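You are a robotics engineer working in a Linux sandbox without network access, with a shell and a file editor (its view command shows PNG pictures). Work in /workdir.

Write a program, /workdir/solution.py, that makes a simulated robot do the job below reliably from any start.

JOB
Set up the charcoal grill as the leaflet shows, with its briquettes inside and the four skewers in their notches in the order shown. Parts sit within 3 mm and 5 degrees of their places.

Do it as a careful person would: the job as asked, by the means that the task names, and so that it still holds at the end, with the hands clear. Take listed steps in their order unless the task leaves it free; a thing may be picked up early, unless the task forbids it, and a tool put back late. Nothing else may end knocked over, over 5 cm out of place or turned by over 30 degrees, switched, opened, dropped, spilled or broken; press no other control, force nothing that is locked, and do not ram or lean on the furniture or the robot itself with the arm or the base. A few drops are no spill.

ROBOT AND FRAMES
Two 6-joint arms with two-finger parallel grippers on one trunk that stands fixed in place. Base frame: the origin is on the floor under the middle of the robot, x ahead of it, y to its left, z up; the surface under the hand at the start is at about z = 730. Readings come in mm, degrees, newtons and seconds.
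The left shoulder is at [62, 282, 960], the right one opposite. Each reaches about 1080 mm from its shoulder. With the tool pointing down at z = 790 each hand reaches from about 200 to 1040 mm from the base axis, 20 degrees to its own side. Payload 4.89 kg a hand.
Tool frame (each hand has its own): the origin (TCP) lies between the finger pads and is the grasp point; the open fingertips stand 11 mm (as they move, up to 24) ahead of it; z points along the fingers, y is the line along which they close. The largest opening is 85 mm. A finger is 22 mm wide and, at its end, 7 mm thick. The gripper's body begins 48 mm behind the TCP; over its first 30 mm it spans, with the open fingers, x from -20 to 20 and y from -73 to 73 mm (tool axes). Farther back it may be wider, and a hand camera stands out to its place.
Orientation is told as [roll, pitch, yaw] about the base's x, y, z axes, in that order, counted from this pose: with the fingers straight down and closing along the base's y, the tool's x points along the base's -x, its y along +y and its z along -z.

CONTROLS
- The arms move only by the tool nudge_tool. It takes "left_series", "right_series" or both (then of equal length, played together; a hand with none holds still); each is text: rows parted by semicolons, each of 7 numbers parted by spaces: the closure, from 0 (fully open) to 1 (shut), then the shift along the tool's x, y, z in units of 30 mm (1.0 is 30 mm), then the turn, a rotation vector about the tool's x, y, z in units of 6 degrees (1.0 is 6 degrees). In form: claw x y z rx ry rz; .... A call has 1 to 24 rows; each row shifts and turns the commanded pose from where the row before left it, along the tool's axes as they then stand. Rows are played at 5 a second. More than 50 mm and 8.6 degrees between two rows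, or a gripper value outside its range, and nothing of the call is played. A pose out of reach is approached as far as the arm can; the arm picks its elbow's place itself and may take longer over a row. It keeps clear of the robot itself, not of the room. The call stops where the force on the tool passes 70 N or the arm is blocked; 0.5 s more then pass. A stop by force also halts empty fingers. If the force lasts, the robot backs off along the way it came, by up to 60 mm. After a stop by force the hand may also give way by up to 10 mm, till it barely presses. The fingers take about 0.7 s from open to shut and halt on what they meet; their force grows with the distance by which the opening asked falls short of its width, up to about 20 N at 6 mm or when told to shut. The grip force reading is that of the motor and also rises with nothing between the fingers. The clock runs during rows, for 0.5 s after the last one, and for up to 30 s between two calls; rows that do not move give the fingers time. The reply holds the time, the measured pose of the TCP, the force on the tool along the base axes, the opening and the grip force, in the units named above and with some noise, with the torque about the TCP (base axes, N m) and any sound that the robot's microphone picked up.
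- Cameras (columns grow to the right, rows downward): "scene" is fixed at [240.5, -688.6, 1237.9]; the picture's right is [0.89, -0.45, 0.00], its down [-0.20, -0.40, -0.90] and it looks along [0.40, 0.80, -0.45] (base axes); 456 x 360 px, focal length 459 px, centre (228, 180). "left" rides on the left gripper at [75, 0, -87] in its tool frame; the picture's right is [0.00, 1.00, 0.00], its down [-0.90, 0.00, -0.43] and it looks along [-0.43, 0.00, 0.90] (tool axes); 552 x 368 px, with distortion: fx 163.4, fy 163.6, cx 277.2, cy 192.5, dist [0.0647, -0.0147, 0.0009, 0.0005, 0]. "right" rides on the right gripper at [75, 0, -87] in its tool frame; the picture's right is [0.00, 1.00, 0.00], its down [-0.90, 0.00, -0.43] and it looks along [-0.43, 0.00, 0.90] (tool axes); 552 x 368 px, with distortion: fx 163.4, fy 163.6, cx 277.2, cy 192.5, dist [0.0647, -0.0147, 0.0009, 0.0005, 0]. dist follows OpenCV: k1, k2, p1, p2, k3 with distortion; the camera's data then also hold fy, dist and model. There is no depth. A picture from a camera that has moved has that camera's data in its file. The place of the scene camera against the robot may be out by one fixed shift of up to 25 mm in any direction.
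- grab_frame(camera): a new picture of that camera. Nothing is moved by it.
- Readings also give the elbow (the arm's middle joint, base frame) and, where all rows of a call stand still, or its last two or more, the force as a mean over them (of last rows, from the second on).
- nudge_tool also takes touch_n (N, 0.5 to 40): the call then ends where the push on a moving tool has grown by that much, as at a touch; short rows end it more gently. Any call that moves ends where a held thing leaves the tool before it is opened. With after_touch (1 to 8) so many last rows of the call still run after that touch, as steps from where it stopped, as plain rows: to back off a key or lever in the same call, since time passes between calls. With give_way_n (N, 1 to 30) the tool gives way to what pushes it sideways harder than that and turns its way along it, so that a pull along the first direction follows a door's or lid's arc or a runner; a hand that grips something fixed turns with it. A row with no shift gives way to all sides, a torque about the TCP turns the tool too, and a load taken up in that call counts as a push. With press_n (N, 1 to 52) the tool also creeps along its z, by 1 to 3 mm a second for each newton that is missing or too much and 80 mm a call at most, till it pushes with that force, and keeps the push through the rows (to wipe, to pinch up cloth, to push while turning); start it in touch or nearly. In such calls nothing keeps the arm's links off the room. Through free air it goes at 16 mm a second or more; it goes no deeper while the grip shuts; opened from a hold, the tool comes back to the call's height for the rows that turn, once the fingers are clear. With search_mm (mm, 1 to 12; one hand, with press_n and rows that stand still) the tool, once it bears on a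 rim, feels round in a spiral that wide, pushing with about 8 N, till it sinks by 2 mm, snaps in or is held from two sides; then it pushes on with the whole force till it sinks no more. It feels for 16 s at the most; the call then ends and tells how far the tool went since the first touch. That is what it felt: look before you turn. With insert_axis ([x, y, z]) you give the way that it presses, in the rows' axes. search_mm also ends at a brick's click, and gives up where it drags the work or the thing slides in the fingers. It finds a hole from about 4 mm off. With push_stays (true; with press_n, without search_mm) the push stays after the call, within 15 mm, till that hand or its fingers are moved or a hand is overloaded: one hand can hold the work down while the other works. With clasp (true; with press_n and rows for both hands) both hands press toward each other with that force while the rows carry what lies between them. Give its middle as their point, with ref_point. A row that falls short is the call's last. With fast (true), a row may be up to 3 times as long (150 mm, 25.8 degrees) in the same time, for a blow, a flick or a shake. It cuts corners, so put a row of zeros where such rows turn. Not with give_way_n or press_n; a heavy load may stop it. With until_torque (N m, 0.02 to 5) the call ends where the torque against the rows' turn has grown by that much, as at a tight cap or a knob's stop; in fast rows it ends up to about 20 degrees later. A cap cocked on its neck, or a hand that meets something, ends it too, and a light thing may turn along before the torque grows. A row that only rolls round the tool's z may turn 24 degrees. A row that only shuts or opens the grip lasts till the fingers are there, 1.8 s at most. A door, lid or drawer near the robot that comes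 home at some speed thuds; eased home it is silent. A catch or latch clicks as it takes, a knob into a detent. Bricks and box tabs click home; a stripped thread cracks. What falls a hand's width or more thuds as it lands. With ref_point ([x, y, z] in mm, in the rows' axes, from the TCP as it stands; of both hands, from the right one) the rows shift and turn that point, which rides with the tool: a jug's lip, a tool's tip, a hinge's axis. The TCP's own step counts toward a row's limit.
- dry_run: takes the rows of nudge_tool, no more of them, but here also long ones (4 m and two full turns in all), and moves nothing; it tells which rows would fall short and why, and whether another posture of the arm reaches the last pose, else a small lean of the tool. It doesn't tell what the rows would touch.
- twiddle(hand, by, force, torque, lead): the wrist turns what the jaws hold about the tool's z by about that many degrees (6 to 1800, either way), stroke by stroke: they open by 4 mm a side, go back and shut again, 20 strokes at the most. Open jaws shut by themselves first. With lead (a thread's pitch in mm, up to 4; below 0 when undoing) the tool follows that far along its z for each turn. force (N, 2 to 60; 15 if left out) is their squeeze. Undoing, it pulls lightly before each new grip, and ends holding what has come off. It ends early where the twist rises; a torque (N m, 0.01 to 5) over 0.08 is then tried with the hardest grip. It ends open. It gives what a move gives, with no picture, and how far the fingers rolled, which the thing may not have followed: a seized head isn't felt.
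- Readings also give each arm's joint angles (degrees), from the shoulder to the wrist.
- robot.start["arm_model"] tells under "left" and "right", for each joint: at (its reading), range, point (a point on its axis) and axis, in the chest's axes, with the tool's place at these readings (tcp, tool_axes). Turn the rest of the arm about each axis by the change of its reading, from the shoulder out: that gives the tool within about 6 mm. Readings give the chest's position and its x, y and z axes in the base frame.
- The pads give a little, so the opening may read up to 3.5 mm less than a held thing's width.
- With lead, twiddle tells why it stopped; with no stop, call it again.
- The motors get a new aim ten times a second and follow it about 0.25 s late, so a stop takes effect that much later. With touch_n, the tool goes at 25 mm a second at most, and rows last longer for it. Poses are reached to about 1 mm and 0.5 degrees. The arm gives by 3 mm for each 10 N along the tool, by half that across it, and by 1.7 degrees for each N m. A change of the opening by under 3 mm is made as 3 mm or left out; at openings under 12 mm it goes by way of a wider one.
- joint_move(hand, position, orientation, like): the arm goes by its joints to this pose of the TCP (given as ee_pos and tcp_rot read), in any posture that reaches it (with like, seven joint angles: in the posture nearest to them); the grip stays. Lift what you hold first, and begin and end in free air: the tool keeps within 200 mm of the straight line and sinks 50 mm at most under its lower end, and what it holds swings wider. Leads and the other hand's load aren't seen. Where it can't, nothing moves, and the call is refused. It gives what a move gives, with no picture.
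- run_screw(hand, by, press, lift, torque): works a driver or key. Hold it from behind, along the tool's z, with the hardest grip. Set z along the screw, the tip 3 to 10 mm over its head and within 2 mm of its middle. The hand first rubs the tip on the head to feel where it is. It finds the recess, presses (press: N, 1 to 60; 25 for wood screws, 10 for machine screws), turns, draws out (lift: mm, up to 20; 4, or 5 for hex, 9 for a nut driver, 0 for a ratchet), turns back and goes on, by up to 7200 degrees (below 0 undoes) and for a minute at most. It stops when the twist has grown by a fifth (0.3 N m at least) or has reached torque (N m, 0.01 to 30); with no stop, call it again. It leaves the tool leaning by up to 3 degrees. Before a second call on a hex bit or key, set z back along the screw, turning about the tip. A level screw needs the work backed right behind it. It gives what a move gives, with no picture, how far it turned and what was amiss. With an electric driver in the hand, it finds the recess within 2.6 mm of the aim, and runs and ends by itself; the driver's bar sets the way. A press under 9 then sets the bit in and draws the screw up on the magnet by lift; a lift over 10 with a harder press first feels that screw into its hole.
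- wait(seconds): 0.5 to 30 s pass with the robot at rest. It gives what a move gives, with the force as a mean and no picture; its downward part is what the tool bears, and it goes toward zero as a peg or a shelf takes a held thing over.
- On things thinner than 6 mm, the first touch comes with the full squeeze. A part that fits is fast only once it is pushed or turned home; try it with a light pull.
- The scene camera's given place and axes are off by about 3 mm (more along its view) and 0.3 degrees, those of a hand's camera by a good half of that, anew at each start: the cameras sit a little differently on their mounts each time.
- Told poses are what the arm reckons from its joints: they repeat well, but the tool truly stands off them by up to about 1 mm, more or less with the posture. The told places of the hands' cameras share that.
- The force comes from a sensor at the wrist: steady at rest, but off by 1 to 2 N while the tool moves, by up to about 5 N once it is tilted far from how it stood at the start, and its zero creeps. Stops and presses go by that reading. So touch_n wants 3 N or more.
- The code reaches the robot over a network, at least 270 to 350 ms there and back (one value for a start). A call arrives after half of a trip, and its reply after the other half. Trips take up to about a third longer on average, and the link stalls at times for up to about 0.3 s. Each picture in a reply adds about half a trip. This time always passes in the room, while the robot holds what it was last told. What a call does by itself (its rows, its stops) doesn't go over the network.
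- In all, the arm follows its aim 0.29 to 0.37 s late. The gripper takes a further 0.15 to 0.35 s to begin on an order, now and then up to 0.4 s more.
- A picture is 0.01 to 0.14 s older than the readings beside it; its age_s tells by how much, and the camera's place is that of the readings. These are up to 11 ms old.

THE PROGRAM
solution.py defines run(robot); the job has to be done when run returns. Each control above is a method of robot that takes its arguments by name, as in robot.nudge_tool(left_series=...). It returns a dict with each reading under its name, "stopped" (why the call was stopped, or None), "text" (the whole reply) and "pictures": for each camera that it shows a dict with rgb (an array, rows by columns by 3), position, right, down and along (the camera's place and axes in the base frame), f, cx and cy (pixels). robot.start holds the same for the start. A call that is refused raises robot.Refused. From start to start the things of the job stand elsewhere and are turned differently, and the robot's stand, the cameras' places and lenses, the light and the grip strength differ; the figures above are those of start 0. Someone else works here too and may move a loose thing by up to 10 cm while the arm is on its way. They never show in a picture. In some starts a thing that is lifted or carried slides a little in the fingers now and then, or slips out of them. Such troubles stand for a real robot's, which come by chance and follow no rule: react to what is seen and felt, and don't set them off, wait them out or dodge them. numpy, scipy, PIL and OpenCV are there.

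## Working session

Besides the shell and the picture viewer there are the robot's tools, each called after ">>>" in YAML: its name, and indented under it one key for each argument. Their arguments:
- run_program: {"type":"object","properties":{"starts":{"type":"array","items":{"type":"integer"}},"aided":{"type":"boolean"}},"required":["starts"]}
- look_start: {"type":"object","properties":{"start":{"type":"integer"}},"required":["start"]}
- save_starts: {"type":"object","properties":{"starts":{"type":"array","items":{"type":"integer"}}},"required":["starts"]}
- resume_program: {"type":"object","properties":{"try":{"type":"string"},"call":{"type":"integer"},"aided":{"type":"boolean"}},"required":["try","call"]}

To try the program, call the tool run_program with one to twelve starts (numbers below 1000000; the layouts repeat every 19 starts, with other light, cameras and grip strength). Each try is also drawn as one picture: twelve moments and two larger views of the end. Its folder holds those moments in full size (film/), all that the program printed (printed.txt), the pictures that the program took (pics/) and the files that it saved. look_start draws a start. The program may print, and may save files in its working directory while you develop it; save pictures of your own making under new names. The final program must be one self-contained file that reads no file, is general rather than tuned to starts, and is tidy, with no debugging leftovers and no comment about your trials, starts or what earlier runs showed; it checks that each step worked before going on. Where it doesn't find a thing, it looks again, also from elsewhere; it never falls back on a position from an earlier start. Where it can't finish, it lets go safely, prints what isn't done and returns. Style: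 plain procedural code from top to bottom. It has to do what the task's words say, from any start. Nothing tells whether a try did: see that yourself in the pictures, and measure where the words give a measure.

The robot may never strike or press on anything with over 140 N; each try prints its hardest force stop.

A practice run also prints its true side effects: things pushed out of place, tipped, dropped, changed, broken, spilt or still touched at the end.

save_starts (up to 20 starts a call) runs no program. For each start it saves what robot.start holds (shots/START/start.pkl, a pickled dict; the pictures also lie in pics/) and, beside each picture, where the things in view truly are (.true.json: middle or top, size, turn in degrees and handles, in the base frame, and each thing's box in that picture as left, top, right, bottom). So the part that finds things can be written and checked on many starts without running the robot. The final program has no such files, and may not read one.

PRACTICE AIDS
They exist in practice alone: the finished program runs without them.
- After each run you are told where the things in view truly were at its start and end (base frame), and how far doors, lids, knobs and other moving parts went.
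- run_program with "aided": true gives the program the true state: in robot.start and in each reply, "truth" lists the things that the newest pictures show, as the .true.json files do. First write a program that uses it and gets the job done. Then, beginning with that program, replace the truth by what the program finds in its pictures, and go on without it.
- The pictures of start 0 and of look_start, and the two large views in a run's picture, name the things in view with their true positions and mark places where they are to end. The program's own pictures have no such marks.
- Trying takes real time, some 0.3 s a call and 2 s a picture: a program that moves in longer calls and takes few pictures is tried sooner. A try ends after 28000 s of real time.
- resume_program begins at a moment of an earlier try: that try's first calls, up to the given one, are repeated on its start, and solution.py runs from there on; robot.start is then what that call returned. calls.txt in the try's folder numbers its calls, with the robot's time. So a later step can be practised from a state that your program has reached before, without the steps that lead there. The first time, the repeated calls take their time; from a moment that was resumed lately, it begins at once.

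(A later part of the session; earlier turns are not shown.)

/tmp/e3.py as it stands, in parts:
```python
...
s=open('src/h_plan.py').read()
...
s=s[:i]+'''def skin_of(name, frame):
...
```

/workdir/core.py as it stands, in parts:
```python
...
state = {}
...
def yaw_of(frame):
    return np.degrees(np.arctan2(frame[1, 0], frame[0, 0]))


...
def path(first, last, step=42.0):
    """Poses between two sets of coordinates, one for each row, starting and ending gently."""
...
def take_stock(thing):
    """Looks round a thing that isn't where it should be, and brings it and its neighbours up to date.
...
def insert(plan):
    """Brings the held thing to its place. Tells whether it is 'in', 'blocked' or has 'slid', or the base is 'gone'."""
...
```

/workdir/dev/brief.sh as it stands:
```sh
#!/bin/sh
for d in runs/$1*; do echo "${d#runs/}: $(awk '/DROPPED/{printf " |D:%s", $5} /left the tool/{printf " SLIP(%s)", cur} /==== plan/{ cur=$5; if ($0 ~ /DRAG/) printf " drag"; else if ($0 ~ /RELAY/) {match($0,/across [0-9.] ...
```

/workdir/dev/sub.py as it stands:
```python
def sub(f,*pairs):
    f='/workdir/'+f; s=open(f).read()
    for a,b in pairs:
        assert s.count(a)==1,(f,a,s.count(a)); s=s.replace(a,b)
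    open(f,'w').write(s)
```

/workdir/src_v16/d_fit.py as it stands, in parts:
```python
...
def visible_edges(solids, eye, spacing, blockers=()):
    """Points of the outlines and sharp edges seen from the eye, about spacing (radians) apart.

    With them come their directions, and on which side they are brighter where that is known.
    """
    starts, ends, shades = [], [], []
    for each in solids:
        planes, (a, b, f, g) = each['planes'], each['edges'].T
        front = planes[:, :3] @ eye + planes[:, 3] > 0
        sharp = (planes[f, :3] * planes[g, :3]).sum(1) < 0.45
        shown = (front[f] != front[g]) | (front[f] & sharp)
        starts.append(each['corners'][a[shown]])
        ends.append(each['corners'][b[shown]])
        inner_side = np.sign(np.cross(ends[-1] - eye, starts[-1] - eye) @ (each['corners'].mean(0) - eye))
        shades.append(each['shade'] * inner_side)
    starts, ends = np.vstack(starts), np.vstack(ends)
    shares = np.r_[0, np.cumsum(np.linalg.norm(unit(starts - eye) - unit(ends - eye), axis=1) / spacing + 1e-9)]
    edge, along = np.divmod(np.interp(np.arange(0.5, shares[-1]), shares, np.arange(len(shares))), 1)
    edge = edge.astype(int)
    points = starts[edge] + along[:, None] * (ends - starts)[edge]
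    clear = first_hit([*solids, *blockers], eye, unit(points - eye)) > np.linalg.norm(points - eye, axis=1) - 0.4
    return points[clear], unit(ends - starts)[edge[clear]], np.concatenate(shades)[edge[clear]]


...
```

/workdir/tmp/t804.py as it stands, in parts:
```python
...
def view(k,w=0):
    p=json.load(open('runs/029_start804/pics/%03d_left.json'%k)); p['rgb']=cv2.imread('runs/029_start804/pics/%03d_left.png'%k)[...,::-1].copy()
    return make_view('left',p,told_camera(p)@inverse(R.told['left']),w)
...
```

>>> run_program:
  starts: [812,813,814,815,816,817,818,819,820,821,822,823]
  aided: true

```text
start 812: the program ran to its end; ended at 831 s after 314 calls; force stops 0; side effects: none; picture: runs/031_start812/film.png
truly, at the start (base frame, mm): grill base middle [501.0, 163.0, 781.0], turned -93.0 degrees; ash pan middle [401.0, 444.0, 739.0], turned -100.0 degrees; fire grate middle [565.0, 399.0, 740.0], turned -89.0 degrees; charcoal briquette middle [758.0, 188.0, 742.0], turned 143.0 degrees; charcoal briquette middle [665.0, 457.0, 742.0], turned 15.0 degrees; charcoal briquette middle [553.0, 539.0, 742.0], turned 164.0 degrees; charcoal briquette middle [710.0, 355.0, 742.0], turned 152.0 degrees; charcoal briquette middle [737.0, 478.0, 742.0], turned -117.0 degrees; long clay wall middle [656.0, 171.0, 773.0], turned -91.0 degrees; short clay wall middle [617.0, 232.0, 773.0], turned -91.0 degrees; long clay wall middle [696.0, 171.0, 773.0], turned -91.0 degrees; short clay wall middle [616.0, 112.0, 773.0], turned -91.0 degrees; notched rail middle [632.0, -137.0, 739.0], turned -89.0 degrees; notched rail middle [729.0, -113.0, 739.0], turned -72.0 degrees; tomato skewer middle [475.0, -170.0, 758.0], turned -69.0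 degrees; shallot skewer middle [430.0, -55.0, 758.0], turned -69.0 degrees
truly, at the end (base frame, mm): grill base middle [501.0, 163.0, 781.0], turned -93.0 degrees; ash pan middle [500.0, 163.0, 759.0], turned -93.0 degrees; fire grate middle [501.0, 163.0, 772.0], turned -93.0 degrees; charcoal briquette middle [496.0, 100.0, 784.0], turned -94.0 degrees; charcoal briquette middle [501.0, 162.0, 784.0], turned -93.0 degrees; charcoal briquette middle [502.0, 193.0, 784.0], turned 86.0 degrees; charcoal briquette middle [499.0, 131.0, 784.0], turned 86.0 degrees; charcoal briquette middle [505.0, 226.0, 784.0], turned -94.0 degrees; long clay wall middle [656.0, 171.0, 773.0], turned -91.0 degrees; short clay wall middle [617.0, 232.0, 773.0], turned -91.0 degrees; long clay wall middle [696.0, 171.0, 773.0], turned -91.0 degrees; short clay wall middle [616.0, 112.0, 773.0], turned -91.0 degrees; notched rail middle [632.0, -137.0, 739.0], turned -89.0 degrees; notched rail middle [729.0, -113.0, 739.0], turned -72.0 degrees; tomato skewer middle [475.0, -170.0, 758.0], turned -69.0 degrees; shallot skewer middle [430.0, -55.0, 758.0], turned -69.0 degrees

start 813: the program ran to its end; ended at 569 s after 238 calls; force stops 0; side effects: none; picture: runs/031_start813/film.png
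truly, at the start (base frame, mm): grill base middle [586.0, 317.0, 781.0], turned -87.0 degrees; ash pan middle [545.0, 554.0, 739.0], turned -77.0 degrees; fire grate middle [697.0, 542.0, 740.0], turned -102.0 degrees; charcoal briquette middle [801.0, 496.0, 742.0], turned 86.0 degrees; charcoal briquette middle [725.0, 723.0, 742.0], turned 133.0 degrees; charcoal briquette middle [868.0, 538.0, 742.0], turned -12.0 degrees; charcoal briquette middle [594.0, 719.0, 742.0], turned -61.0 degrees; charcoal briquette middle [900.0, 700.0, 742.0], turned 167.0 degrees; long clay wall middle [761.0, 287.0, 773.0], turned -94.0 degrees; short clay wall middle [725.0, 349.0, 773.0], turned -94.0 degrees; long clay wall middle [801.0, 284.0, 773.0], turned -94.0 degrees; short clay wall middle [717.0, 230.0, 773.0], turned -94.0 degrees; notched rail middle [846.0, -5.0, 739.0], turned 168.0 degrees; notched rail middle [869.0, 176.0, 739.0], turned 93.0 degrees; tomato skewer middle [573.0, 23.0, 758.0], turned -93.0 degrees; shallot skewer middle [580.0, 147.0, 758.0], turned -93.0 degrees
truly, at the end (base frame, mm): grill base middle [586.0, 317.0, 781.0], turned -87.0 degrees; ash pan middle [587.0, 317.0, 759.0], turned -87.0 degrees; fire grate middle [586.0, 317.0, 772.0], turned -88.0 degrees; charcoal briquette middle [582.0, 380.0, 784.0], turned 92.0 degrees; charcoal briquette middle [587.0, 286.0, 784.0], turned 93.0 degrees; charcoal briquette middle [588.0, 255.0, 784.0], turned -88.0 degrees; charcoal briquette middle [584.0, 349.0, 784.0], turned -87.0 degrees; charcoal briquette middle [586.0, 316.0, 784.0], turned 92.0 degrees; long clay wall middle [761.0, 287.0, 773.0], turned -94.0 degrees; short clay wall middle [725.0, 349.0, 773.0], turned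 -94.0 degrees; long clay wall middle [801.0, 284.0, 773.0], turned -94.0 degrees; short clay wall middle [717.0, 230.0, 773.0], turned -94.0 degrees; notched rail middle [869.0, 176.0, 739.0], turned 93.0 degrees; tomato skewer middle [573.0, 23.0, 758.0], turned -93.0 degrees; shallot skewer middle [580.0, 147.0, 758.0], turned -93.0 degrees; garlic skewer middle [570.0, -40.0, 758.0], turned -93.0 degrees

start 814: the program ran to its end; ended at 525 s after 213 calls; force stops 0; side effects: none; picture: runs/031_start814/film.png
truly, at the start (base frame, mm): grill base middle [669.0, 100.0, 781.0], turned -89.0 degrees; ash pan middle [610.0, 321.0, 739.0], turned 103.0 degrees; fire grate middle [741.0, 364.0, 740.0], turned -88.0 degrees; charcoal briquette middle [827.0, 403.0, 742.0], turned -47.0 degrees; charcoal briquette middle [897.0, 318.0, 742.0], turned -173.0 degrees; charcoal briquette middle [624.0, 495.0, 742.0], turned 134.0 degrees; charcoal briquette middle [930.0, 504.0, 742.0], turned 91.0 degrees; charcoal briquette middle [829.0, 480.0, 742.0], turned -78.0 degrees; long clay wall middle [831.0, 95.0, 773.0], turned -94.0 degrees; short clay wall middle [795.0, 158.0, 773.0], turned -94.0 degrees; long clay wall middle [871.0, 92.0, 773.0], turned -94.0 degrees; short clay wall middle [787.0, 38.0, 773.0], turned -94.0 degrees; notched rail middle [777.0, -193.0, 739.0], turned -89.0 degrees; notched rail middle [958.0, -159.0, 739.0], turned -74.0 degrees; tomato skewer middle [641.0, -227.0, 758.0], turned -73.0 degrees; shallot skewer middle [604.0, -108.0, 758.0], turned -73.0 degrees
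truly, at the end (base frame, mm): grill base middle [669.0, 100.0, 781.0], turned -89.0 degrees; ash pan middle [670.0, 100.0, 759.0], turned 91.0 degrees; fire grate middle [670.0, 100.0, 772.0], turned -89.0 degrees; charcoal briquette middle [670.0, 37.0, 784.0], turned -89.0 degrees; charcoal briquette middle [670.0, 68.0, 784.0], turned 91.0 degrees; charcoal briquette middle [670.0, 100.0, 784.0], turned 91.0 degrees; charcoal briquette middle [669.0, 132.0, 784.0], turned 91.0 degrees; charcoal briquette middle [669.0, 162.0, 784.0], turned -88.0 degrees; long clay wall middle [831.0, 95.0, 773.0], turned -94.0 degrees; short clay wall middle [795.0, 158.0, 773.0], turned -94.0 degrees; long clay wall middle [871.0, 92.0, 773.0], turned -94.0 degrees; short clay wall middle [787.0, 38.0, 773.0], turned -94.0 degrees; notched rail middle [777.0, -193.0, 739.0], turned -89.0 degrees; notched rail middle [958.0, -159.0, 739.0], turned -74.0 degrees; tomato skewer middle [641.0, -227.0, 758.0], turned -73.0 degrees; shallot skewer middle [604.0, -108.0, 758.0], turned -73.0 degrees

start 815: the program ran to its end; ended at 580 s after 238 calls; force stops 0; side effects: none; picture: runs/031_start815/film.png
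truly, at the start (base frame, mm): grill base middle [670.0, 107.0, 781.0], turned -89.0 degrees; ash pan middle [597.0, 405.0, 739.0], turned 75.0 degrees; fire grate middle [803.0, 499.0, 740.0], turned 151.0 degrees; charcoal briquette middle [710.0, 341.0, 742.0], turned -71.0 degrees; charcoal briquette middle [817.0, 326.0, 742.0], turned -126.0 degrees; charcoal briquette middle [700.0, 265.0, 742.0], turned -108.0 degrees; charcoal briquette middle [886.0, 350.0, 742.0], turned -174.0 degrees; long clay wall middle [825.0, 110.0, 773.0], turned -90.0 degrees; short clay wall middle [785.0, 170.0, 773.0], turned -90.0 degrees; long clay wall middle [865.0, 110.0, 773.0], turned -90.0 degrees; short clay wall middle [785.0, 50.0, 773.0], turned -90.0 degrees; notched rail middle [785.0, -145.0, 739.0], turned -90.0 degrees; notched rail middle [852.0, -174.0, 739.0], turned -84.0 degrees; tomato skewer middle [671.0, -193.0, 758.0], turned -92.0 degrees; shallot skewer middle [675.0, -69.0, 758.0], turned -92.0 degrees; garlic skewer middle [670.0, -256.0, 758.0], turned -92.0 degrees
truly, at the end (base frame, mm): grill base middle [670.0, 107.0, 781.0], turned -89.0 degrees; ash pan middle [669.0, 108.0, 759.0], turned 91.0 degrees; fire grate middle [670.0, 107.0, 772.0], turned 92.0 degrees; charcoal briquette middle [669.0, 138.0, 784.0], turned -88.0 degrees; charcoal briquette middle [672.0, 108.0, 784.0], turned -91.0 degrees; charcoal briquette middle [668.0, 169.0, 784.0], turned -89.0 degrees; charcoal briquette middle [670.0, 75.0, 784.0], turned 92.0 degrees; charcoal briquette middle [671.0, 44.0, 784.0], turned 92.0 degrees; long clay wall middle [825.0, 110.0, 773.0], turned -90.0 degrees; short clay wall middle [785.0, 170.0, 773.0], turned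 -90.0 degrees; long clay wall middle [865.0, 110.0, 773.0], turned -90.0 degrees; short clay wall middle [785.0, 50.0, 773.0], turned -90.0 degrees; notched rail middle [785.0, -145.0, 739.0], turned -90.0 degrees; notched rail middle [852.0, -174.0, 739.0], turned -84.0 degrees; tomato skewer middle [671.0, -193.0, 758.0], turned -92.0 degrees; shallot skewer middle [675.0, -69.0, 758.0], turned -92.0 degrees

start 816: the program ran to its end; ended at 562 s after 235 calls; force stops 0; side effects: none; picture: runs/031_start816/film.png
truly, at the start (base frame, mm): grill base middle [655.0, 216.0, 781.0], turned -77.0 degrees; ash pan middle [605.0, 445.0, 739.0], turned -90.0 degrees; fire grate middle [773.0, 473.0, 740.0], turned -115.0 degrees; charcoal briquette middle [515.0, 401.0, 742.0], turned 95.0 degrees; charcoal briquette middle [893.0, 452.0, 742.0], turned 47.0 degrees; charcoal briquette middle [536.0, 584.0, 742.0], turned -27.0 degrees; charcoal briquette middle [608.0, 607.0, 742.0], turned -67.0 degrees; charcoal briquette middle [820.0, 642.0, 742.0], turned -146.0 degrees; long clay wall middle [859.0, 199.0, 773.0], turned -100.0 degrees; short clay wall middle [831.0, 266.0, 773.0], turned -100.0 degrees; long clay wall middle [899.0, 192.0, 773.0], turned -100.0 degrees; short clay wall middle [809.0, 147.0, 773.0], turned -100.0 degrees; notched rail middle [768.0, -55.0, 739.0], turned -85.0 degrees; notched rail middle [880.0, -86.0, 739.0], turned -103.0 degrees; tomato skewer middle [596.0, -116.0, 758.0], turned -96.0 degrees; shallot skewer middle [609.0, 7.0, 758.0], turned -96.0 degrees
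truly, at the end (base frame, mm): grill base middle [655.0, 216.0, 781.0], turned -77.0 degrees; ash pan middle [655.0, 216.0, 759.0], turned -77.0 degrees; fire grate middle [654.0, 216.0, 772.0], turned -77.0 degrees; charcoal briquette middle [640.0, 278.0, 784.0], turned 102.0 degrees; charcoal briquette middle [648.0, 247.0, 784.0], turned 103.0 degrees; charcoal briquette middle [662.0, 185.0, 784.0], turned -77.0 degrees; charcoal briquette middle [655.0, 215.0, 784.0], turned -77.0 degrees; charcoal briquette middle [668.0, 154.0, 784.0], turned 103.0 degrees; long clay wall middle [859.0, 199.0, 773.0], turned -100.0 degrees; short clay wall middle [831.0, 266.0, 773.0], turned -100.0 degrees; long clay wall middle [899.0, 192.0, 773.0], turned -100.0 degrees; short clay wall middle [809.0, 147.0, 773.0], turned -100.0 degrees; notched rail middle [768.0, -55.0, 739.0], turned -85.0 degrees; notched rail middle [880.0, -86.0, 739.0], turned -103.0 degrees; tomato skewer middle [596.0, -116.0, 758.0], turned -96.0 degrees; shallot skewer middle [609.0, 7.0, 758.0], turned -96.0 degrees

start 817: the program ran to its end; ended at 576 s after 240 calls; force stops 0; side effects: none; picture: runs/031_start817/film.png
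truly, at the start (base frame, mm): grill base middle [573.0, 102.0, 781.0], turned -92.0 degrees; ash pan middle [435.0, 304.0, 739.0], turned 95.0 degrees; fire grate middle [583.0, 450.0, 740.0], turned 67.0 degrees; charcoal briquette middle [647.0, -148.0, 742.0], turned 74.0 degrees; charcoal briquette middle [755.0, 392.0, 742.0], turned 50.0 degrees; charcoal briquette middle [861.0, 439.0, 742.0], turned 138.0 degrees; charcoal briquette middle [791.0, 266.0, 742.0], turned 122.0 degrees; charcoal briquette middle [548.0, 268.0, 742.0], turned -115.0 degrees; long clay wall middle [725.0, 110.0, 773.0], turned -90.0 degrees; short clay wall middle [685.0, 170.0, 773.0], turned -90.0 degrees; long clay wall middle [765.0, 110.0, 773.0], turned -90.0 degrees; short clay wall middle [685.0, 50.0, 773.0], turned -90.0 degrees; notched rail middle [823.0, -93.0, 739.0], turned -97.0 degrees; notched rail middle [748.0, -230.0, 739.0], turned -94.0 degrees; tomato skewer middle [510.0, -230.0, 758.0], turned -77.0 degrees; shallot skewer middle [483.0, -109.0, 758.0], turned -77.0 degrees
truly, at the end (base frame, mm): grill base middle [573.0, 102.0, 781.0], turned -92.0 degrees; ash pan middle [574.0, 103.0, 759.0], turned 88.0 degrees; fire grate middle [574.0, 102.0, 772.0], turned 88.0 degrees; charcoal briquette middle [572.0, 71.0, 784.0], turned 88.0 degrees; charcoal briquette middle [575.0, 133.0, 784.0], turned 88.0 degrees; charcoal briquette middle [573.0, 102.0, 784.0], turned 88.0 degrees; charcoal briquette middle [570.0, 38.0, 784.0], turned 88.0 degrees; charcoal briquette middle [575.0, 164.0, 784.0], turned -92.0 degrees; long clay wall middle [725.0, 110.0, 773.0], turned -90.0 degrees; short clay wall middle [685.0, 170.0, 773.0], turned -90.0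 degrees; long clay wall middle [765.0, 110.0, 773.0], turned -90.0 degrees; short clay wall middle [685.0, 50.0, 773.0], turned -90.0 degrees; notched rail middle [823.0, -93.0, 739.0], turned -97.0 degrees; notched rail middle [748.0, -230.0, 739.0], turned -94.0 degrees; tomato skewer middle [510.0, -230.0, 758.0], turned -77.0 degrees; shallot skewer middle [483.0, -109.0, 758.0], turned -77.0 degrees

start 818: the program ran to its end; ended at 552 s after 231 calls; force stops 0; side effects: none; picture: runs/031_start818/film.png
truly, at the start (base frame, mm): grill base middle [524.0, 126.0, 781.0], turned -94.0 degrees; ash pan middle [388.0, 311.0, 739.0], turned -88.0 degrees; fire grate middle [524.0, 391.0, 740.0], turned -116.0 degrees; charcoal briquette middle [679.0, 447.0, 742.0], turned -2.0 degrees; charcoal briquette middle [842.0, 513.0, 742.0], turned 119.0 degrees; charcoal briquette middle [689.0, 334.0, 742.0], turned 142.0 degrees; charcoal briquette middle [721.0, 261.0, 742.0], turned 90.0 degrees; charcoal briquette middle [783.0, 151.0, 742.0], turned 114.0 degrees; long clay wall middle [675.0, 110.0, 773.0], turned -90.0 degrees; short clay wall middle [635.0, 170.0, 773.0], turned -90.0 degrees; long clay wall middle [715.0, 110.0, 773.0], turned -90.0 degrees; short clay wall middle [635.0, 50.0, 773.0], turned -90.0 degrees; notched rail middle [634.0, -149.0, 739.0], turned -91.0 degrees; notched rail middle [689.0, -178.0, 739.0], turned -82.0 degrees; tomato skewer middle [495.0, -229.0, 758.0], turned -75.0 degrees; shallot skewer middle [463.0, -109.0, 758.0], turned -75.0 degrees
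truly, at the end (base frame, mm): grill base middle [524.0, 126.0, 781.0], turned -94.0 degrees; ash pan middle [523.0, 126.0, 759.0], turned -94.0 degrees; fire grate middle [524.0, 127.0, 772.0], turned -93.0 degrees; charcoal briquette middle [679.0, 447.0, 742.0], turned -2.0 degrees; charcoal briquette middle [851.0, 499.0, 742.0], turned 116.0 degrees; charcoal briquette middle [519.0, 64.0, 784.0], turned 86.0 degrees; charcoal briquette middle [527.0, 189.0, 784.0], turned 84.0 degrees; charcoal briquette middle [522.0, 95.0, 784.0], turned 86.0 degrees; long clay wall middle [675.0, 110.0, 773.0], turned -90.0 degrees; short clay wall middle [635.0, 170.0, 773.0], turned -90.0 degrees; long clay wall middle [715.0, 110.0, 773.0], turned -90.0 degrees; short clay wall middle [635.0, 50.0, 773.0], turned -90.0 degrees; notched rail middle [634.0, -149.0, 739.0], turned -91.0 degrees; notched rail middle [689.0, -178.0, 739.0], turned -82.0 degrees; tomato skewer middle [495.0, -229.0, 758.0], turned -75.0 degrees; shallot skewer middle [463.0, -109.0, 758.0], turned -75.0 degrees
ew, visible_edges(solids_of(others), eye, 0.005)[0])
                            ~~~~~~~~~~~~~^^^^^^^^^^^^^^^^^^^^^^^^^^^^^^^
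  File "solution.py", line 355, in visible_edges
    starts, ends = np.vstack(starts), np.vstack(ends)
                   ~~~~~~~~~^^^^^^^^
    return _nx.concatenate(arrs, 0, dtype=dtype, casting=casting)
           ~~~~~~~~~~~~~~~^^^^^^^^^^^^^^^^^^^^^^^^^^^^^^^^^^^^^^^
ValueError: need at least one array to concatenate

start 819: the program ran to its end; ended at 628 s after 254 calls; force stops 0; side effects: none; picture: runs/031_start819/film.png
truly, at the start (base frame, mm): grill base middle [563.0, 195.0, 781.0], turned -85.0 degrees; ash pan middle [477.0, 429.0, 739.0], turned -124.0 degrees; fire grate middle [617.0, 527.0, 740.0], turned -95.0 degrees; charcoal briquette middle [438.0, 274.0, 742.0], turned 33.0 degrees; charcoal briquette middle [880.0, 508.0, 742.0], turned -155.0 degrees; charcoal briquette middle [614.0, 388.0, 742.0], turned 42.0 degrees; charcoal briquette middle [820.0, 490.0, 742.0], turned 16.0 degrees; charcoal briquette middle [723.0, 477.0, 742.0], turned 67.0 degrees; long clay wall middle [752.0, 239.0, 773.0], turned -72.0 degrees; short clay wall middle [696.0, 284.0, 773.0], turned -72.0 degrees; long clay wall middle [791.0, 251.0, 773.0], turned -72.0 degrees; short clay wall middle [732.0, 169.0, 773.0], turned -72.0 degrees; notched rail middle [699.0, -111.0, 739.0], turned -79.0 degrees; notched rail middle [854.0, -139.0, 739.0], turned 88.0 degrees; tomato skewer middle [540.0, -151.0, 758.0], turned -64.0 degrees; shallot skewer middle [486.0, -40.0, 758.0], turned -64.0 degrees
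truly, at the end (base frame, mm): grill base middle [563.0, 195.0, 781.0], turned -85.0 degrees; ash pan middle [562.0, 195.0, 759.0], turned -85.0 degrees; fire grate middle [564.0, 195.0, 772.0], turned -85.0 degrees; charcoal briquette middle [558.0, 259.0, 784.0], turned 95.0 degrees; charcoal briquette middle [566.0, 164.0, 784.0], turned -85.0 degrees; charcoal briquette middle [561.0, 226.0, 784.0], turned 95.0 degrees; charcoal briquette middle [569.0, 132.0, 784.0], turned -85.0 degrees; charcoal briquette middle [563.0, 196.0, 784.0], turned 95.0 degrees; long clay wall middle [752.0, 239.0, 773.0], turned -72.0 degrees; short clay wall middle [696.0, 284.0, 773.0], turned -72.0 degrees; long clay wall middle [791.0, 251.0, 773.0], turned -72.0 degrees; short clay wall middle [732.0, 169.0, 773.0], turned -72.0 degrees; notched rail middle [699.0, -111.0, 739.0], turned -79.0 degrees; notched rail middle [854.0, -139.0, 739.0], turned 88.0 degrees; tomato skewer middle [540.0, -151.0, 758.0], turned -64.0 degrees; shallot skewer middle [486.0, -40.0, 758.0], turned -64.0 degrees

start 820: the program ran to its end; ended at 717 s after 276 calls; force stops 0; side effects: none; picture: runs/031_start820/film.png
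truly, at the start (base frame, mm): grill base middle [659.0, 151.0, 781.0], turned 82.0 degrees; ash pan middle [596.0, 406.0, 739.0], turned 90.0 degrees; fire grate middle [715.0, 389.0, 740.0], turned -98.0 degrees; charcoal briquette middle [843.0, 529.0, 742.0], turned 136.0 degrees; charcoal briquette middle [832.0, 382.0, 742.0], turned 102.0 degrees; charcoal briquette middle [956.0, 196.0, 742.0], turned -168.0 degrees; charcoal briquette middle [933.0, 395.0, 742.0], turned -100.0 degrees; charcoal briquette middle [991.0, 540.0, 742.0], turned -41.0 degrees; long clay wall middle [847.0, 200.0, 773.0], turned -93.0 degrees; short clay wall middle [810.0, 262.0, 773.0], turned -93.0 degrees; long clay wall middle [887.0, 198.0, 773.0], turned -93.0 degrees; short clay wall middle [804.0, 142.0, 773.0], turned -93.0 degrees; notched rail middle [819.0, -123.0, 739.0], turned -103.0 degrees; notched rail middle [974.0, -144.0, 739.0], turned -79.0 degrees; tomato skewer middle [664.0, -140.0, 758.0], turned -91.0 degrees; shallot skewer middle [666.0, -16.0, 758.0], turned -91.0 degrees
truly, at the end (base frame, mm): grill base middle [659.0, 151.0, 781.0], turned 82.0 degrees; ash pan middle [660.0, 150.0, 759.0], turned 82.0 degrees; fire grate middle [660.0, 151.0, 772.0], turned -99.0 degrees; charcoal briquette middle [654.0, 120.0, 784.0], turned 81.0 degrees; charcoal briquette middle [664.0, 182.0, 784.0], turned 82.0 degrees; charcoal briquette middle [669.0, 212.0, 784.0], turned -99.0 degrees; charcoal briquette middle [660.0, 152.0, 784.0], turned -98.0 degrees; charcoal briquette middle [1106.0, 404.0, 742.0], turned -63.0 degrees; long clay wall middle [847.0, 200.0, 773.0], turned -93.0 degrees; short clay wall middle [817.0, 262.0, 773.0],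 turned -93.0 degrees; long clay wall middle [887.0, 198.0, 773.0], turned -93.0 degrees; short clay wall middle [804.0, 142.0, 773.0], turned -93.0 degrees; notched rail middle [819.0, -123.0, 739.0], turned -103.0 degrees; notched rail middle [974.0, -144.0, 739.0], turned -79.0 degrees; tomato skewer middle [664.0, -140.0, 758.0], turned -91.0 degrees; shallot skewer middle [666.0, -16.0, 758.0], turned -91.0 degrees
Stopped: the briquette cannot be reached. Not in place: briquette.

start 821: the program ran to its end; ended at 876 s after 342 calls; force stops 0; side effects: none; picture: runs/031_start821/film.png
truly, at the start (base frame, mm): grill base middle [519.0, 124.0, 781.0], turned 23.0 degrees; ash pan middle [443.0, 396.0, 739.0], turned 93.0 degrees; fire grate middle [560.0, 349.0, 740.0], turned -103.0 degrees; charcoal briquette middle [795.0, 372.0, 742.0], turned 172.0 degrees; charcoal briquette middle [723.0, 359.0, 742.0], turned -22.0 degrees; charcoal briquette middle [696.0, 467.0, 742.0], turned 100.0 degrees; charcoal briquette middle [737.0, 274.0, 742.0], turned -106.0 degrees; charcoal briquette middle [649.0, 541.0, 742.0], turned -174.0 degrees; long clay wall middle [764.0, 96.0, 773.0], turned -92.0 degrees; short clay wall middle [726.0, 158.0, 773.0], turned -92.0 degrees; long clay wall middle [804.0, 95.0, 773.0], turned -92.0 degrees; short clay wall middle [722.0, 38.0, 773.0], turned -92.0 degrees; notched rail middle [685.0, -146.0, 739.0], turned -83.0 degrees; notched rail middle [836.0, -169.0, 739.0], turned -109.0 degrees; tomato skewer middle [553.0, -157.0, 758.0], turned -89.0 degrees; shallot skewer middle [550.0, -33.0, 758.0], turned -89.0 degrees
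truly, at the end (base frame, mm): grill base middle [519.0, 124.0, 781.0], turned 23.0 degrees; ash pan middle [520.0, 123.0, 759.0], turned 23.0 degrees; fire grate middle [519.0, 124.0, 772.0], turned -157.0 degrees; charcoal briquette middle [549.0, 136.0, 784.0], turned -157.0 degrees; charcoal briquette middle [577.0, 149.0, 784.0], turned 23.0 degrees; charcoal briquette middle [490.0, 112.0, 784.0], turned 23.0 degrees; charcoal briquette middle [460.0, 99.0, 784.0], turned -157.0 degrees; charcoal briquette middle [519.0, 124.0, 784.0], turned -157.0 degrees; long clay wall middle [764.0, 96.0, 773.0], turned -92.0 degrees; short clay wall middle [726.0, 158.0, 773.0], turned -92.0 degrees; long clay wall middle [804.0, 95.0, 773.0], turned -92.0 degrees; short clay wall middle [722.0, 38.0, 773.0], turned -92.0 degrees; notched rail middle [685.0, -146.0, 739.0], turned -83.0 degrees; notched rail middle [836.0, -169.0, 739.0], turned -109.0 degrees; tomato skewer middle [553.0, -157.0, 758.0], turned -89.0 degrees; shallot skewer middle [550.0, -33.0, 758.0], turned -89.0 degrees

start 822: the program ran to its end; ended at 946 s after 359 calls; force stops 0; side effects: none; picture: runs/031_start822/film.png
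truly, at the start (base frame, mm): grill base middle [625.0, 128.0, 781.0], turned -93.0 degrees; ash pan middle [512.0, 478.0, 739.0], turned 106.0 degrees; fire grate middle [665.0, 366.0, 740.0], turned -90.0 degrees; charcoal briquette middle [499.0, 263.0, 742.0], turned -137.0 degrees; charcoal briquette middle [846.0, 513.0, 742.0], turned -12.0 degrees; charcoal briquette middle [764.0, 464.0, 742.0], turned 161.0 degrees; charcoal briquette middle [652.0, 539.0, 742.0], turned 109.0 degrees; charcoal briquette middle [837.0, 364.0, 742.0], turned -33.0 degrees; long clay wall middle [803.0, 200.0, 773.0], turned -82.0 degrees; short clay wall middle [756.0, 254.0, 773.0], turned -82.0 degrees; long clay wall middle [843.0, 205.0, 773.0], turned -82.0 degrees; short clay wall middle [772.0, 135.0, 773.0], turned -82.0 degrees; notched rail middle [878.0, -145.0, 739.0], turned 98.0 degrees; notched rail middle [741.0, -131.0, 739.0], turned 128.0 degrees; tomato skewer middle [528.0, -182.0, 758.0], turned -95.0 degrees; shallot skewer middle [539.0, -58.0, 758.0], turned -95.0 degrees
truly, at the end (base frame, mm): grill base middle [625.0, 128.0, 781.0], turned -93.0 degrees; ash pan middle [626.0, 128.0, 759.0], turned 87.0 degrees; fire grate middle [625.0, 128.0, 772.0], turned -93.0 degrees; charcoal briquette middle [629.0, 190.0, 784.0], turned -94.0 degrees; charcoal briquette middle [625.0, 127.0, 784.0], turned -93.0 degrees; charcoal briquette middle [624.0, 97.0, 784.0], turned 87.0 degrees; charcoal briquette middle [628.0, 160.0, 784.0], turned 87.0 degrees; charcoal briquette middle [622.0, 65.0, 784.0], turned -93.0 degrees; long clay wall middle [803.0, 200.0, 773.0], turned -82.0 degrees; short clay wall middle [756.0, 254.0, 773.0], turned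 -82.0 degrees; long clay wall middle [843.0, 205.0, 773.0], turned -82.0 degrees; short clay wall middle [772.0, 135.0, 773.0], turned -82.0 degrees; notched rail middle [878.0, -145.0, 739.0], turned 98.0 degrees; notched rail middle [741.0, -131.0, 739.0], turned 128.0 degrees; tomato skewer middle [528.0, -182.0, 758.0], turned -95.0 degrees; shallot skewer middle [539.0, -58.0, 758.0], turned -95.0 degrees

start 823: the program ran to its end; ended at 535 s after 220 calls; force stops 0; side effects: none; picture: runs/031_start823/film.png
truly, at the start (base frame, mm): grill base middle [683.0, 177.0, 781.0], turned -90.0 degrees; ash pan middle [556.0, 410.0, 739.0], turned -85.0 degrees; fire grate middle [663.0, 407.0, 740.0], turned -96.0 degrees; charcoal briquette middle [576.0, 90.0, 742.0], turned 158.0 degrees; charcoal briquette middle [541.0, 264.0, 742.0], turned -171.0 degrees; charcoal briquette middle [876.0, 471.0, 742.0], turned -110.0 degrees; charcoal briquette middle [649.0, 578.0, 742.0], turned -52.0 degrees; charcoal briquette middle [754.0, 543.0, 742.0], turned 0.0 degrees; long clay wall middle [861.0, 171.0, 773.0], turned -70.0 degrees; short clay wall middle [803.0, 213.0, 773.0], turned -70.0 degrees; long clay wall middle [898.0, 185.0, 773.0], turned -70.0 degrees; short clay wall middle [844.0, 101.0, 773.0], turned -70.0 degrees; notched rail middle [775.0, -87.0, 739.0], turned -88.0 degrees; notched rail middle [870.0, -144.0, 739.0], turned 63.0 degrees; tomato skewer middle [624.0, -176.0, 758.0], turned -79.0 degrees; shallot skewer middle [600.0, -54.0, 758.0], turned -79.0 degrees
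truly, at the end (base frame, mm): grill base middle [683.0, 177.0, 781.0], turned -90.0 degrees; ash pan middle [684.0, 177.0, 759.0], turned -90.0 degrees; fire grate middle [683.0, 178.0, 772.0], turned -90.0 degrees; charcoal briquette middle [683.0, 115.0, 784.0], turned 89.0 degrees; charcoal briquette middle [683.0, 239.0, 784.0], turned -89.0 degrees; charcoal briquette middle [683.0, 208.0, 784.0], turned -91.0 degrees; charcoal briquette middle [683.0, 145.0, 784.0], turned -90.0 degrees; charcoal briquette middle [683.0, 176.0, 784.0], turned -90.0 degrees; long clay wall middle [861.0, 171.0, 773.0], turned -70.0 degrees; short clay wall middle [803.0, 213.0, 773.0], turned -70.0 degrees; long clay wall middle [898.0, 185.0, 773.0], turned -70.0 degrees; short clay wall middle [844.0, 101.0, 773.0], turned -70.0 degrees; notched rail middle [775.0, -87.0, 739.0], turned -88.0 degrees; notched rail middle [870.0, -144.0, 739.0], turned 63.0 degrees; tomato skewer middle [624.0, -176.0, 758.0], turned -79.0 degrees; shallot skewer middle [600.0, -54.0, 758.0], turned -79.0 degrees
```

```bash
cd /workdir && sh dev/brief.sh 031; grep -v "judge\|  fit\| look " runs/031_start818/log.txt | tail -32 | cut -c1-190; echo; grep -v "judge\|  fit\| look " runs/031_start820/log.txt | tail -14 | cut -c1-190; grep table runs/031_start820/log.txt | head -1
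```

```text
031_start812:  pf(grate) |D:briquette |D:briquette |D:briquette r27 |D:briquette
031_start813:  |D:briquette r27 |D:briquette
031_start814:  pf(briquette) |D:briquette
031_start815:  |D:briquette H(briquette) |D:briquette
031_start816:  pf(pan) r27 |D:briquette
031_start817:  |D:briquette |D:briquette
031_start818:  H(briquette) slid(briquette) |D:briquette H(briquette) |D:briquette H(briquette) SLIP(briquette) TROUBLE
031_start819:  pf(briquette) H(briquette) slid(briquette) |D:briquette
031_start820:  |D:briquette r27 |D:briquette r27 |D:briquette TROUBLE
031_start821:  pf(briquette) |D:briquette |D:briquette |D:briquette |D:briquette r27
031_start822:  pf(briquette) |D:briquette SLIP(briquette) |D:briquette H(briquette) slid(briquette) r27 |D:briquette r27
031_start823:  |D:briquette |D:briquette r27
    ~~~~~~~~^^
  File "solution.py", line 1758, in outer
    try: return inner()
                ~~~~~^^
  File "solution.py", line 1645, in assemble
    take_stock(thing)
    ~~~~~~~~~~^^^^^^^
  File "solution.py", line 1709, in g
    r = f(*a, **k)
  File "solution.py", line 1203, in take_stock
    locate(each, views, centre, others_than(*alike[index:]))
    ~~~~~~^^^^^^^^^^^^^^^^^^^^^^^^^^^^^^^^^^^^^^^^^^^^^^^^^^
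  File "solution.py", line 1709, in g
    r = f(*a, **k)
  File "solution.py", line 1129, in locate
    for guess in hunt(name, views, centre, others):
                 ~~~~^^^^^^^^^^^^^^^^^^^^^^^^^^^^^
  File "solution.py", line 734, in hunt
    evidences, heights = [evidence(name, view, others) for view in views], height_map(others, centre)
                          ~~~~~~~~^^^^^^^^^^^^^^^^^^^^
  File "solution.py", line 693, in evidence
    known = pixels_of(view, visible_edges(solids_of(others), eye, 0.005)[0])
                            ~~~~~~~~~~~~~^^^^^^^^^^^^^^^^^^^^^^^^^^^^^^^
  File "solution.py", line 355, in visible_edges
    starts, ends = np.vstack(starts), np.vstack(ends)
                   ~~~~~~~~~^^^^^^^^
    return _nx.concatenate(arrs, 0, dtype=dtype, casting=casting)
           ~~~~~~~~~~~~~~~^^^^^^^^^^^^^^^^^^^^^^^^^^^^^^^^^^^^^^^
ValueError: need at least one array to concatenate

[231 552s] real time 690 cpu 68

[237 596s] ==== plan briquette [989.6 539.5 729.8 -0. 0. -40.6] left across 27 tilts 24 24 to [870. 454. 730. 0. 0. -45.] RELAY 7.4
[247 623s]  pick_up -> True
[248 623s]   HELD briquette True d [0. -0.2 -0.4 0.1 -0. -0.1] w 26.8 F 37.8 nominal ERR [-0.8 0.3 -0.3] 0.8 tilt 0/0.3
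[249 623s]    call left {} [910.3, 480.8, 887.6] F [0.4, 0.2, 0.6] w 38.4 ['heard: thud']
[249 623s] !! DROPPED briquette row 1 [910.3, 480.8, 887.6]
[249 626s]  let go at [370.9 -203.4 129. 0.3 0.1 -124.7] F [0.4, 0.2, 0.6]
[252 632s] !! TAKE STOCK briquette [915.7 486.6 730. 0.2 -0. -43.3]
[264 672s]  locate briquette [915.7 486.6 730. 0.2 -0. -43.3] 
[264 672s]  LOCATED briquette 0.57 [1101.9 419.4 730. -0. -0. -60.8] ERR [-15.4 3.9 -0.3] 2.2 tilt 0/0.0
[276 716s]  locate briquette [1101.9 419.4 730. -0. -0. -60.8] 
[276 716s]  LOCATED briquette 1.11 [1105.1 403.1 730. -0. 0. -62.8] ERR [0.4 -1.2 -0.3] 0.2 tilt 0/0.0
[276 716s] !! STOCK -> briquette [1105.1 403.1 730. -0. 0. -62.8] ERR [0.4 -1.2 -0.3] 0.2 tilt 0/0.0
[276 716s] !! TROUBLE the briquette cannot be reached
[276 716s] real time 823 cpu 92
[4 6s] table [530. 1244. -316. 652.] [-0.1 0.2 -5.1 -0.1 0.3 0.2] [-0.6 -0.9 0.8 0.1 -0. 0.1]
```

```bash
cd /workdir && grep -v " look " runs/031_start818/log.txt | awk -F'[][ ]' '$2>=74 && $2<=231' | grep -v "judge4\|^ \|^Trace\|^Value" | cut -c1-175 | grep -v "  fit base" | grep -v "  fit briq" | head -90
```

```text
[74 174s]  insert -> in
[75 174s]   judge1 grate d [-0.8 0.1 2.6 0.2 0.3 0.3] 0.82 0.82 ERR [-2.4 0.2 1.1] -0.5 tilt 0/0.4 
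[75 174s] ==== plan briquette [720.5 261.2 729.9 -0. -0. -89.9] left across 56 tilts 0 0 to [62.6 0. 180. ] 3.2
[78 184s]   judge1 briquette d [-0.2 1.5 -0.2 -0. 0. -0. ] 1.00 0.95 ERR [-0.4 1. -0.5] 0.1 tilt 0/0.0 
[80 187s]   judge1 briquette d [0.3 -0.3 -0.1 0. -0. -0. ] 0.95 0.96 ERR [-0.1 0.7 -0.4] 0.0 tilt 0/0.0 
[85 199s]  pick_up -> True
[86 199s]   HELD briquette True d [0.5 0. -0.1 0. -0.1 -0. ] w 56.0 F 44.6 nominal ERR [-1.2 1. 0.1] 0.0 tilt 1/0.1
[88 203s]   HELD briquette True d [0.3 0. 0.2 0. 0. -0. ] w 56.0 F 44.9 nominal ERR [-0.8 0.9 3.2] 0.3 tilt 0/0.5
[91 209s]   HELD briquette False d [0.8 -0. 0.5 -0. 0. -0. ] w 56.0 F 44.6 nominal ERR [-1.1 1.7 3.8] 0.3 tilt 0/0.3
[91 209s]  insert -> slid
[94 219s]    call left {'touch_n': 6} [720.7, 261.5, 760.3] F [-0.6, -1.0, 0.4] w 56.0 TOUCH 10 
[94 222s]  let go at [146.2 -186. 3.9 -0.3 -0.3 -176.2] F [-0.6, -1.0, 0.4]
[97 229s]  set_down -> None
[97 229s] ==== plan briquette [721.7 261.1 729.9 0. -0. -90. ] left across 56 tilts 0 0 to [62.6 0. 180. ] 3.2
[99 232s]   judge1 briquette d [-0.5 0.2 -0.2 -0. 0. -0. ] 1.00 0.94 ERR [-0.6 0.9 -0.7] 0.0 tilt 0/0.0 
[101 234s]   judge1 briquette d [0.3 -0.1 -0.4 0. -0. 0.1] 0.94 0.97 ERR [-0.3 0.8 -0.8] 0.1 tilt 0/0.0 
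[106 246s]  pick_up -> True
[107 246s]   HELD briquette True d [-0.2 0. 0. 0. 0. -0. ] w 56.0 F 44.9 nominal ERR [0.4 1.1 -0.1] -0.0 tilt 0/0.1
[109 250s]   HELD briquette True d [-0. -0. -0. -0. -0. 0.] w 56.0 F 44.1 nominal ERR [-0.3 1.7 -0.1] -0.4 tilt 0/0.4
[111 252s] !! DROPPED briquette row 0 [527.8, 188.9, 874.2]
[111 253s]  let go at [62.4 1.3 117.9 -0.4 0. -179.9] F [-0.8, -0.5, -0.1]
[114 258s] !! TAKE STOCK briquette [527.7 189.1 730. -0.3 0.2 -93.8]
[123 282s]  locate briquette [527.7 189.1 730. -0.3 0.2 -93.8] 
[123 282s]  LOCATED briquette 1.03 [528.1 187.8 771. -0. -0. -94.6] placed ERR [1.1 1.2 -1.3] 1.4 tilt 0/0.0
[123 282s] !! STOCK -> briquette [528.1 187.8 771. -0. -0. -94.6] ERR [1.1 1.2 -1.3] 1.4 tilt 0/0.0
[123 282s] ==== plan briquette [782.9 151.6 729.7 -0. 0. -65.8] left across 56 tilts 24 24 to [-31.3 -0. 180. ] 6.7
[127 306s]   judge1 briquette d [0.5 1.4 -0.1 -0. -0. 0. ] 1.00 0.89 ERR [-0. 1.6 -0.4] 0.2 tilt 0/0.0 
[129 309s]   judge1 briquette d [0.4 -0.2 0. 0. -0. -0. ] 0.98 0.86 ERR [0.4 1.4 -0.3] 0.2 tilt 0/0.0 
[134 320s]  pick_up -> True
[135 320s]   HELD briquette True d [-0.3 0. -0.5 0. 0.1 -0. ] w 56.0 F 44.7 nominal ERR [0.8 0.9 0.5] 0.1 tilt 0/0.1
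[137 324s]   HELD briquette True d [-0.3 -0. 0. -0. -0. 0. ] w 56.0 F 45.0 nominal ERR [0.3 1. 0.8] -0.4 tilt 0/0.5
[140 331s]   HELD briquette True d [-0.2 0. -0.1 0. 0. 0. ] w 56.0 F 44.7 nominal ERR [0.2 0.9 0.1] 0.1 tilt 0/0.3
[142 333s]    call left {'touch_n': 5} [521.9, 88.3, 802.3] F [-0.4, -1.4, -0.2] w 56.0 TOUCH 13 
[142 336s]  let go at [-31.5 0.7 43.5 0. -0.1 179.9] F [-0.4, -1.4, -0.2]
[145 342s]  insert -> in
[146 342s]   judge1 briquette d [0.1 -0.5 1.7 -0.2 -0.5 -0.8] 0.65 0.94 ERR [-0.2 0.6 0.7] -0.6 tilt 0/0.5 
[146 342s] ==== plan briquette [689. 334.8 729.7 -0. -0. -38.2] left across 56 tilts 0 0 to [-62.6 0. 180. ] 3.1
[148 348s]   judge1 briquette d [0.4 0.4 -0.3 -0. 0.1 -0.3] 1.00 0.96 ERR [-0.1 1. -0.6] -0.5 tilt 0/0.1 
[150 351s]   judge1 briquette d [-0. 0.1 -0.5 0. -0. 0.2] 1.00 0.98 ERR [-0.1 1. -0.8] -0.4 tilt 0/0.0 
[155 363s]  pick_up -> True
[156 363s]   HELD briquette False d [0.2 0. 0.1 0. 0. -0. ] w 56.0 F 44.8 nominal ERR [-0.2 0.4 6.1] -0.4 tilt 2/0.3
[158 366s] !! DROPPED briquette row 17 [689.5, 334.4, 807.2]
[158 371s]  let go at [218.3 -150.4 51.1 -0.3 0.2 -124.6] F [-0.4, -0.1, 0.1]
[161 376s] !! TAKE STOCK briquette [689.6 334.2 730. -0.2 0.1 -38.4]
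[171 404s]  locate briquette [689.6 334.2 730. -0.2 0.1 -38.4] 
[171 404s]  LOCATED briquette 1.12 [691.8 331.7 730. -0. -0. -22.3] ERR [0.9 0. -0.3] 1.7 tilt 0/0.0
[171 404s] !! STOCK -> briquette [691.8 331.7 730. -0. -0. -22.3] ERR [0.9 0. -0.3] 1.7 tilt 0/0.0
[171 404s] ==== plan briquette [691.8 331.7 730. -0. -0. -22.3] left across 56 tilts 0 0 to [-62.6 0. 180. ] 3.1
[174 420s]   judge1 briquette d [-1.3 0.5 -0.2 -0. 0. -1.9] 1.00 0.96 ERR [-0.4 0.5 -0.5] -0.2 tilt 0/0.0 
[176 423s]   judge1 briquette d [0.1 0.3 -0.1 0. 0. -0. ] 1.00 0.97 ERR [-0.4 0.7 -0.4] -0.2 tilt 0/0.0 
[181 435s]  pick_up -> True
[182 435s]   HELD briquette False d [0.1 0. 0.1 0. 0. -0. ] w 56.0 F 44.3 nominal ERR [0. 1.3 4.6] -0.3 tilt 0/0.0
[185 445s]    call left {'touch_n': 6} [520.3, 399.0, 761.5] F [-0.2, -0.8, 0.3] w 56.0 TOUCH 10 
[185 448s]  let go at [271.8 22.8 5.7 0. 0.2 -86.2] F [-0.2, -0.8, 0.3]
[188 455s]  set_down -> None
[188 455s] ==== plan briquette [520. 400. 730. 0. 0. 0.] left across 56 tilts 0 0 to [-62.6 0. 180. ] 2.7
[190 458s]   judge1 briquette d [-0.4 -0.4 -0. -0. -0. -0.5] 1.00 0.97 ERR [-0.4 0.6 -0.3] -0.5 tilt 0/0.0 
[192 460s]   judge1 briquette d [0.5 -0.2 -0.2 0. -0. 0.4] 1.00 0.97 ERR [0.1 0.3 -0.6] -0.1 tilt 0/0.0 
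[197 473s]  pick_up -> True
[198 473s]   HELD briquette True d [0.2 0. -0.3 0. -0.2 -0.1] w 56.0 F 44.6 nominal ERR [-0.6 0.7 -0.3] 0.0 tilt 0/0.2
[200 478s]   HELD briquette True d [0.3 -0. -0.1 -0. -0.1 0. ] w 56.0 F 44.4 nominal ERR [-0.1 1. 0.2] 0.2 tilt 1/0.6
[203 485s]   HELD briquette True d [-0.1 0. -0.1 0. -0. -0. ] w 56.0 F 44.8 nominal ERR [-0.2 1.6 0.5] 0.2 tilt 0/0.3
[205 487s]    call left {'touch_n': 5} [519.2, 64.1, 799.2] F [-0.1, -0.2, 0.6] w 56.0 TOUCH 13 
[205 490s]  let go at [-63.6 1.5 44.1 -0.1 -0.3 -179.9] F [-0.1, -0.2, 0.6]
[208 496s]  insert -> in
[209 496s]   judge1 briquette d [0.2 -0.5 0.1 -0.2 0.1 0.5] 0.59 0.83 ERR [-0.1 1.2 -1.6] 0.6 tilt 0/0.2 
[209 496s] ==== plan briquette [841.6 512.8 730.3 -0. -0. -60.7] left across 56 tilts 32 32 to [31.3 0. 180. ] 7.6
[211 504s]   judge1 briquette d [0.5 2.3 -0.2 -0. 0. -0.7] 0.94 0.98 ERR [0.4 1.9 -0.5] -0.4 tilt 0/0.0 
[213 506s]   judge1 briquette d [0.2 -0.4 0.2 0. -0. 0.3] 0.97 0.97 ERR [0.7 1.5 -0.1] -0.1 tilt 0/0.0 
[218 516s]    call left {} [845.9, 504.8, 882.6] F [-0.4, -1.2, -0.7] w 44.8 stopped in row 6 (left hand): the held thing left the tool; the commanded pose is now the measured
[218 518s]  let go at [406. -290.6 122.5 0.2 -0.3 -147.3] F [-0.4, -1.2, -0.7]
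[221 524s] !! TAKE STOCK briquette [842. 512.2 730. 0.3 -0.3 -61.1]
[231 552s]  locate briquette [842. 512.2 730. 0.3 -0.3 -61.1] 
[231 552s] Traceback (most recent call last):
[231 552s] real time 690 cpu 68
```

```bash
cd /workdir && . ./env.sh && python - <<'E'
import sys
sys.path.insert(0,'dev')
from sub import sub
sub('src/d_fit.py',("    starts, ends, shades = [], [], []\n","    starts, ends, shades = [np.zeros((0, 3))], [np.zeros((0, 3))], [np.zeros(0)]\n"))
E
cat dev/stock.py | head -30; cat > tmp/t818.py <<'E'
from dev.rl import *
import dev.lab as L
R=Run('031_start818'); s=[s for s in R.d['states'] if s['tag']=='stock'][-1]
V=[R.view(k) for k in R.looks[-4:]]; state.update(pickle.loads(s['state'])); L.look_round=lambda c:V
t=state['things'][s['index']]; take_stock(t)
print([(x['pose'][:2,3],round(yaw_of(x['pose']))) for x in state['things'] if x['name']=='briquette' and x['place'] is None])
E
python -m tmp.t818; ./build.sh; rm -rf src_v16; cp -r src src_v16
```

```text
from dev.rl import *
def cases(run):
    r=Run(run); S=r.d['states']
    for i,s in enumerate(S):
        if s['tag']=='stock':
            e=next((x for x in S[i+1:] if x['tag']=='stocked'),None)
            if e: yield r,s,e
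def load(r,s,e):
    V=[r.view(k) for k in r.looks if s['k']<k<=e['k']]
    state.update(pickle.loads(s['state'])); return state['things'][s['index']],V,pickle.loads(e['state'])['things']
def find_case(run,k):
    return next(c for c in cases(run) if c[2]['k']==k)
def show(V,name,f,scale=2,n=4):
    out=[]
    for v in V[:n]:
        im=overlay(v,[(name,f)],scale,crop=False); c=(project(v['lens'],carried(inverse(v['camera']),middle_of(name,f)))*scale).astype(int)
        im=cv2.copyMakeBorder(im,200,200,200,200,0); c=np.clip(c,0,[552*scale,368*scale]); out.append(im[c[1]+50:c[1]+350,c[0]:c[0]+400])
    return out
if __name__=='__main__':
    rows=[]
    for a in sys.argv[1:]:
        run,k=a.split(':'); r,s,e=find_case(run,int(k)); t,V,after=load(r,s,e); o=show(V,t['name'],after[s['index']]['pose']); o+=[o[0]*0]*(4-len(o)); rows.append(np.hstack(o))
    cv2.imwrite('tmp/m.png',np.vstack(rows))
[(array([851.79, 497.62]), -64), (array([679.78, 445.5 ]), -3)]
1674 core.py
```

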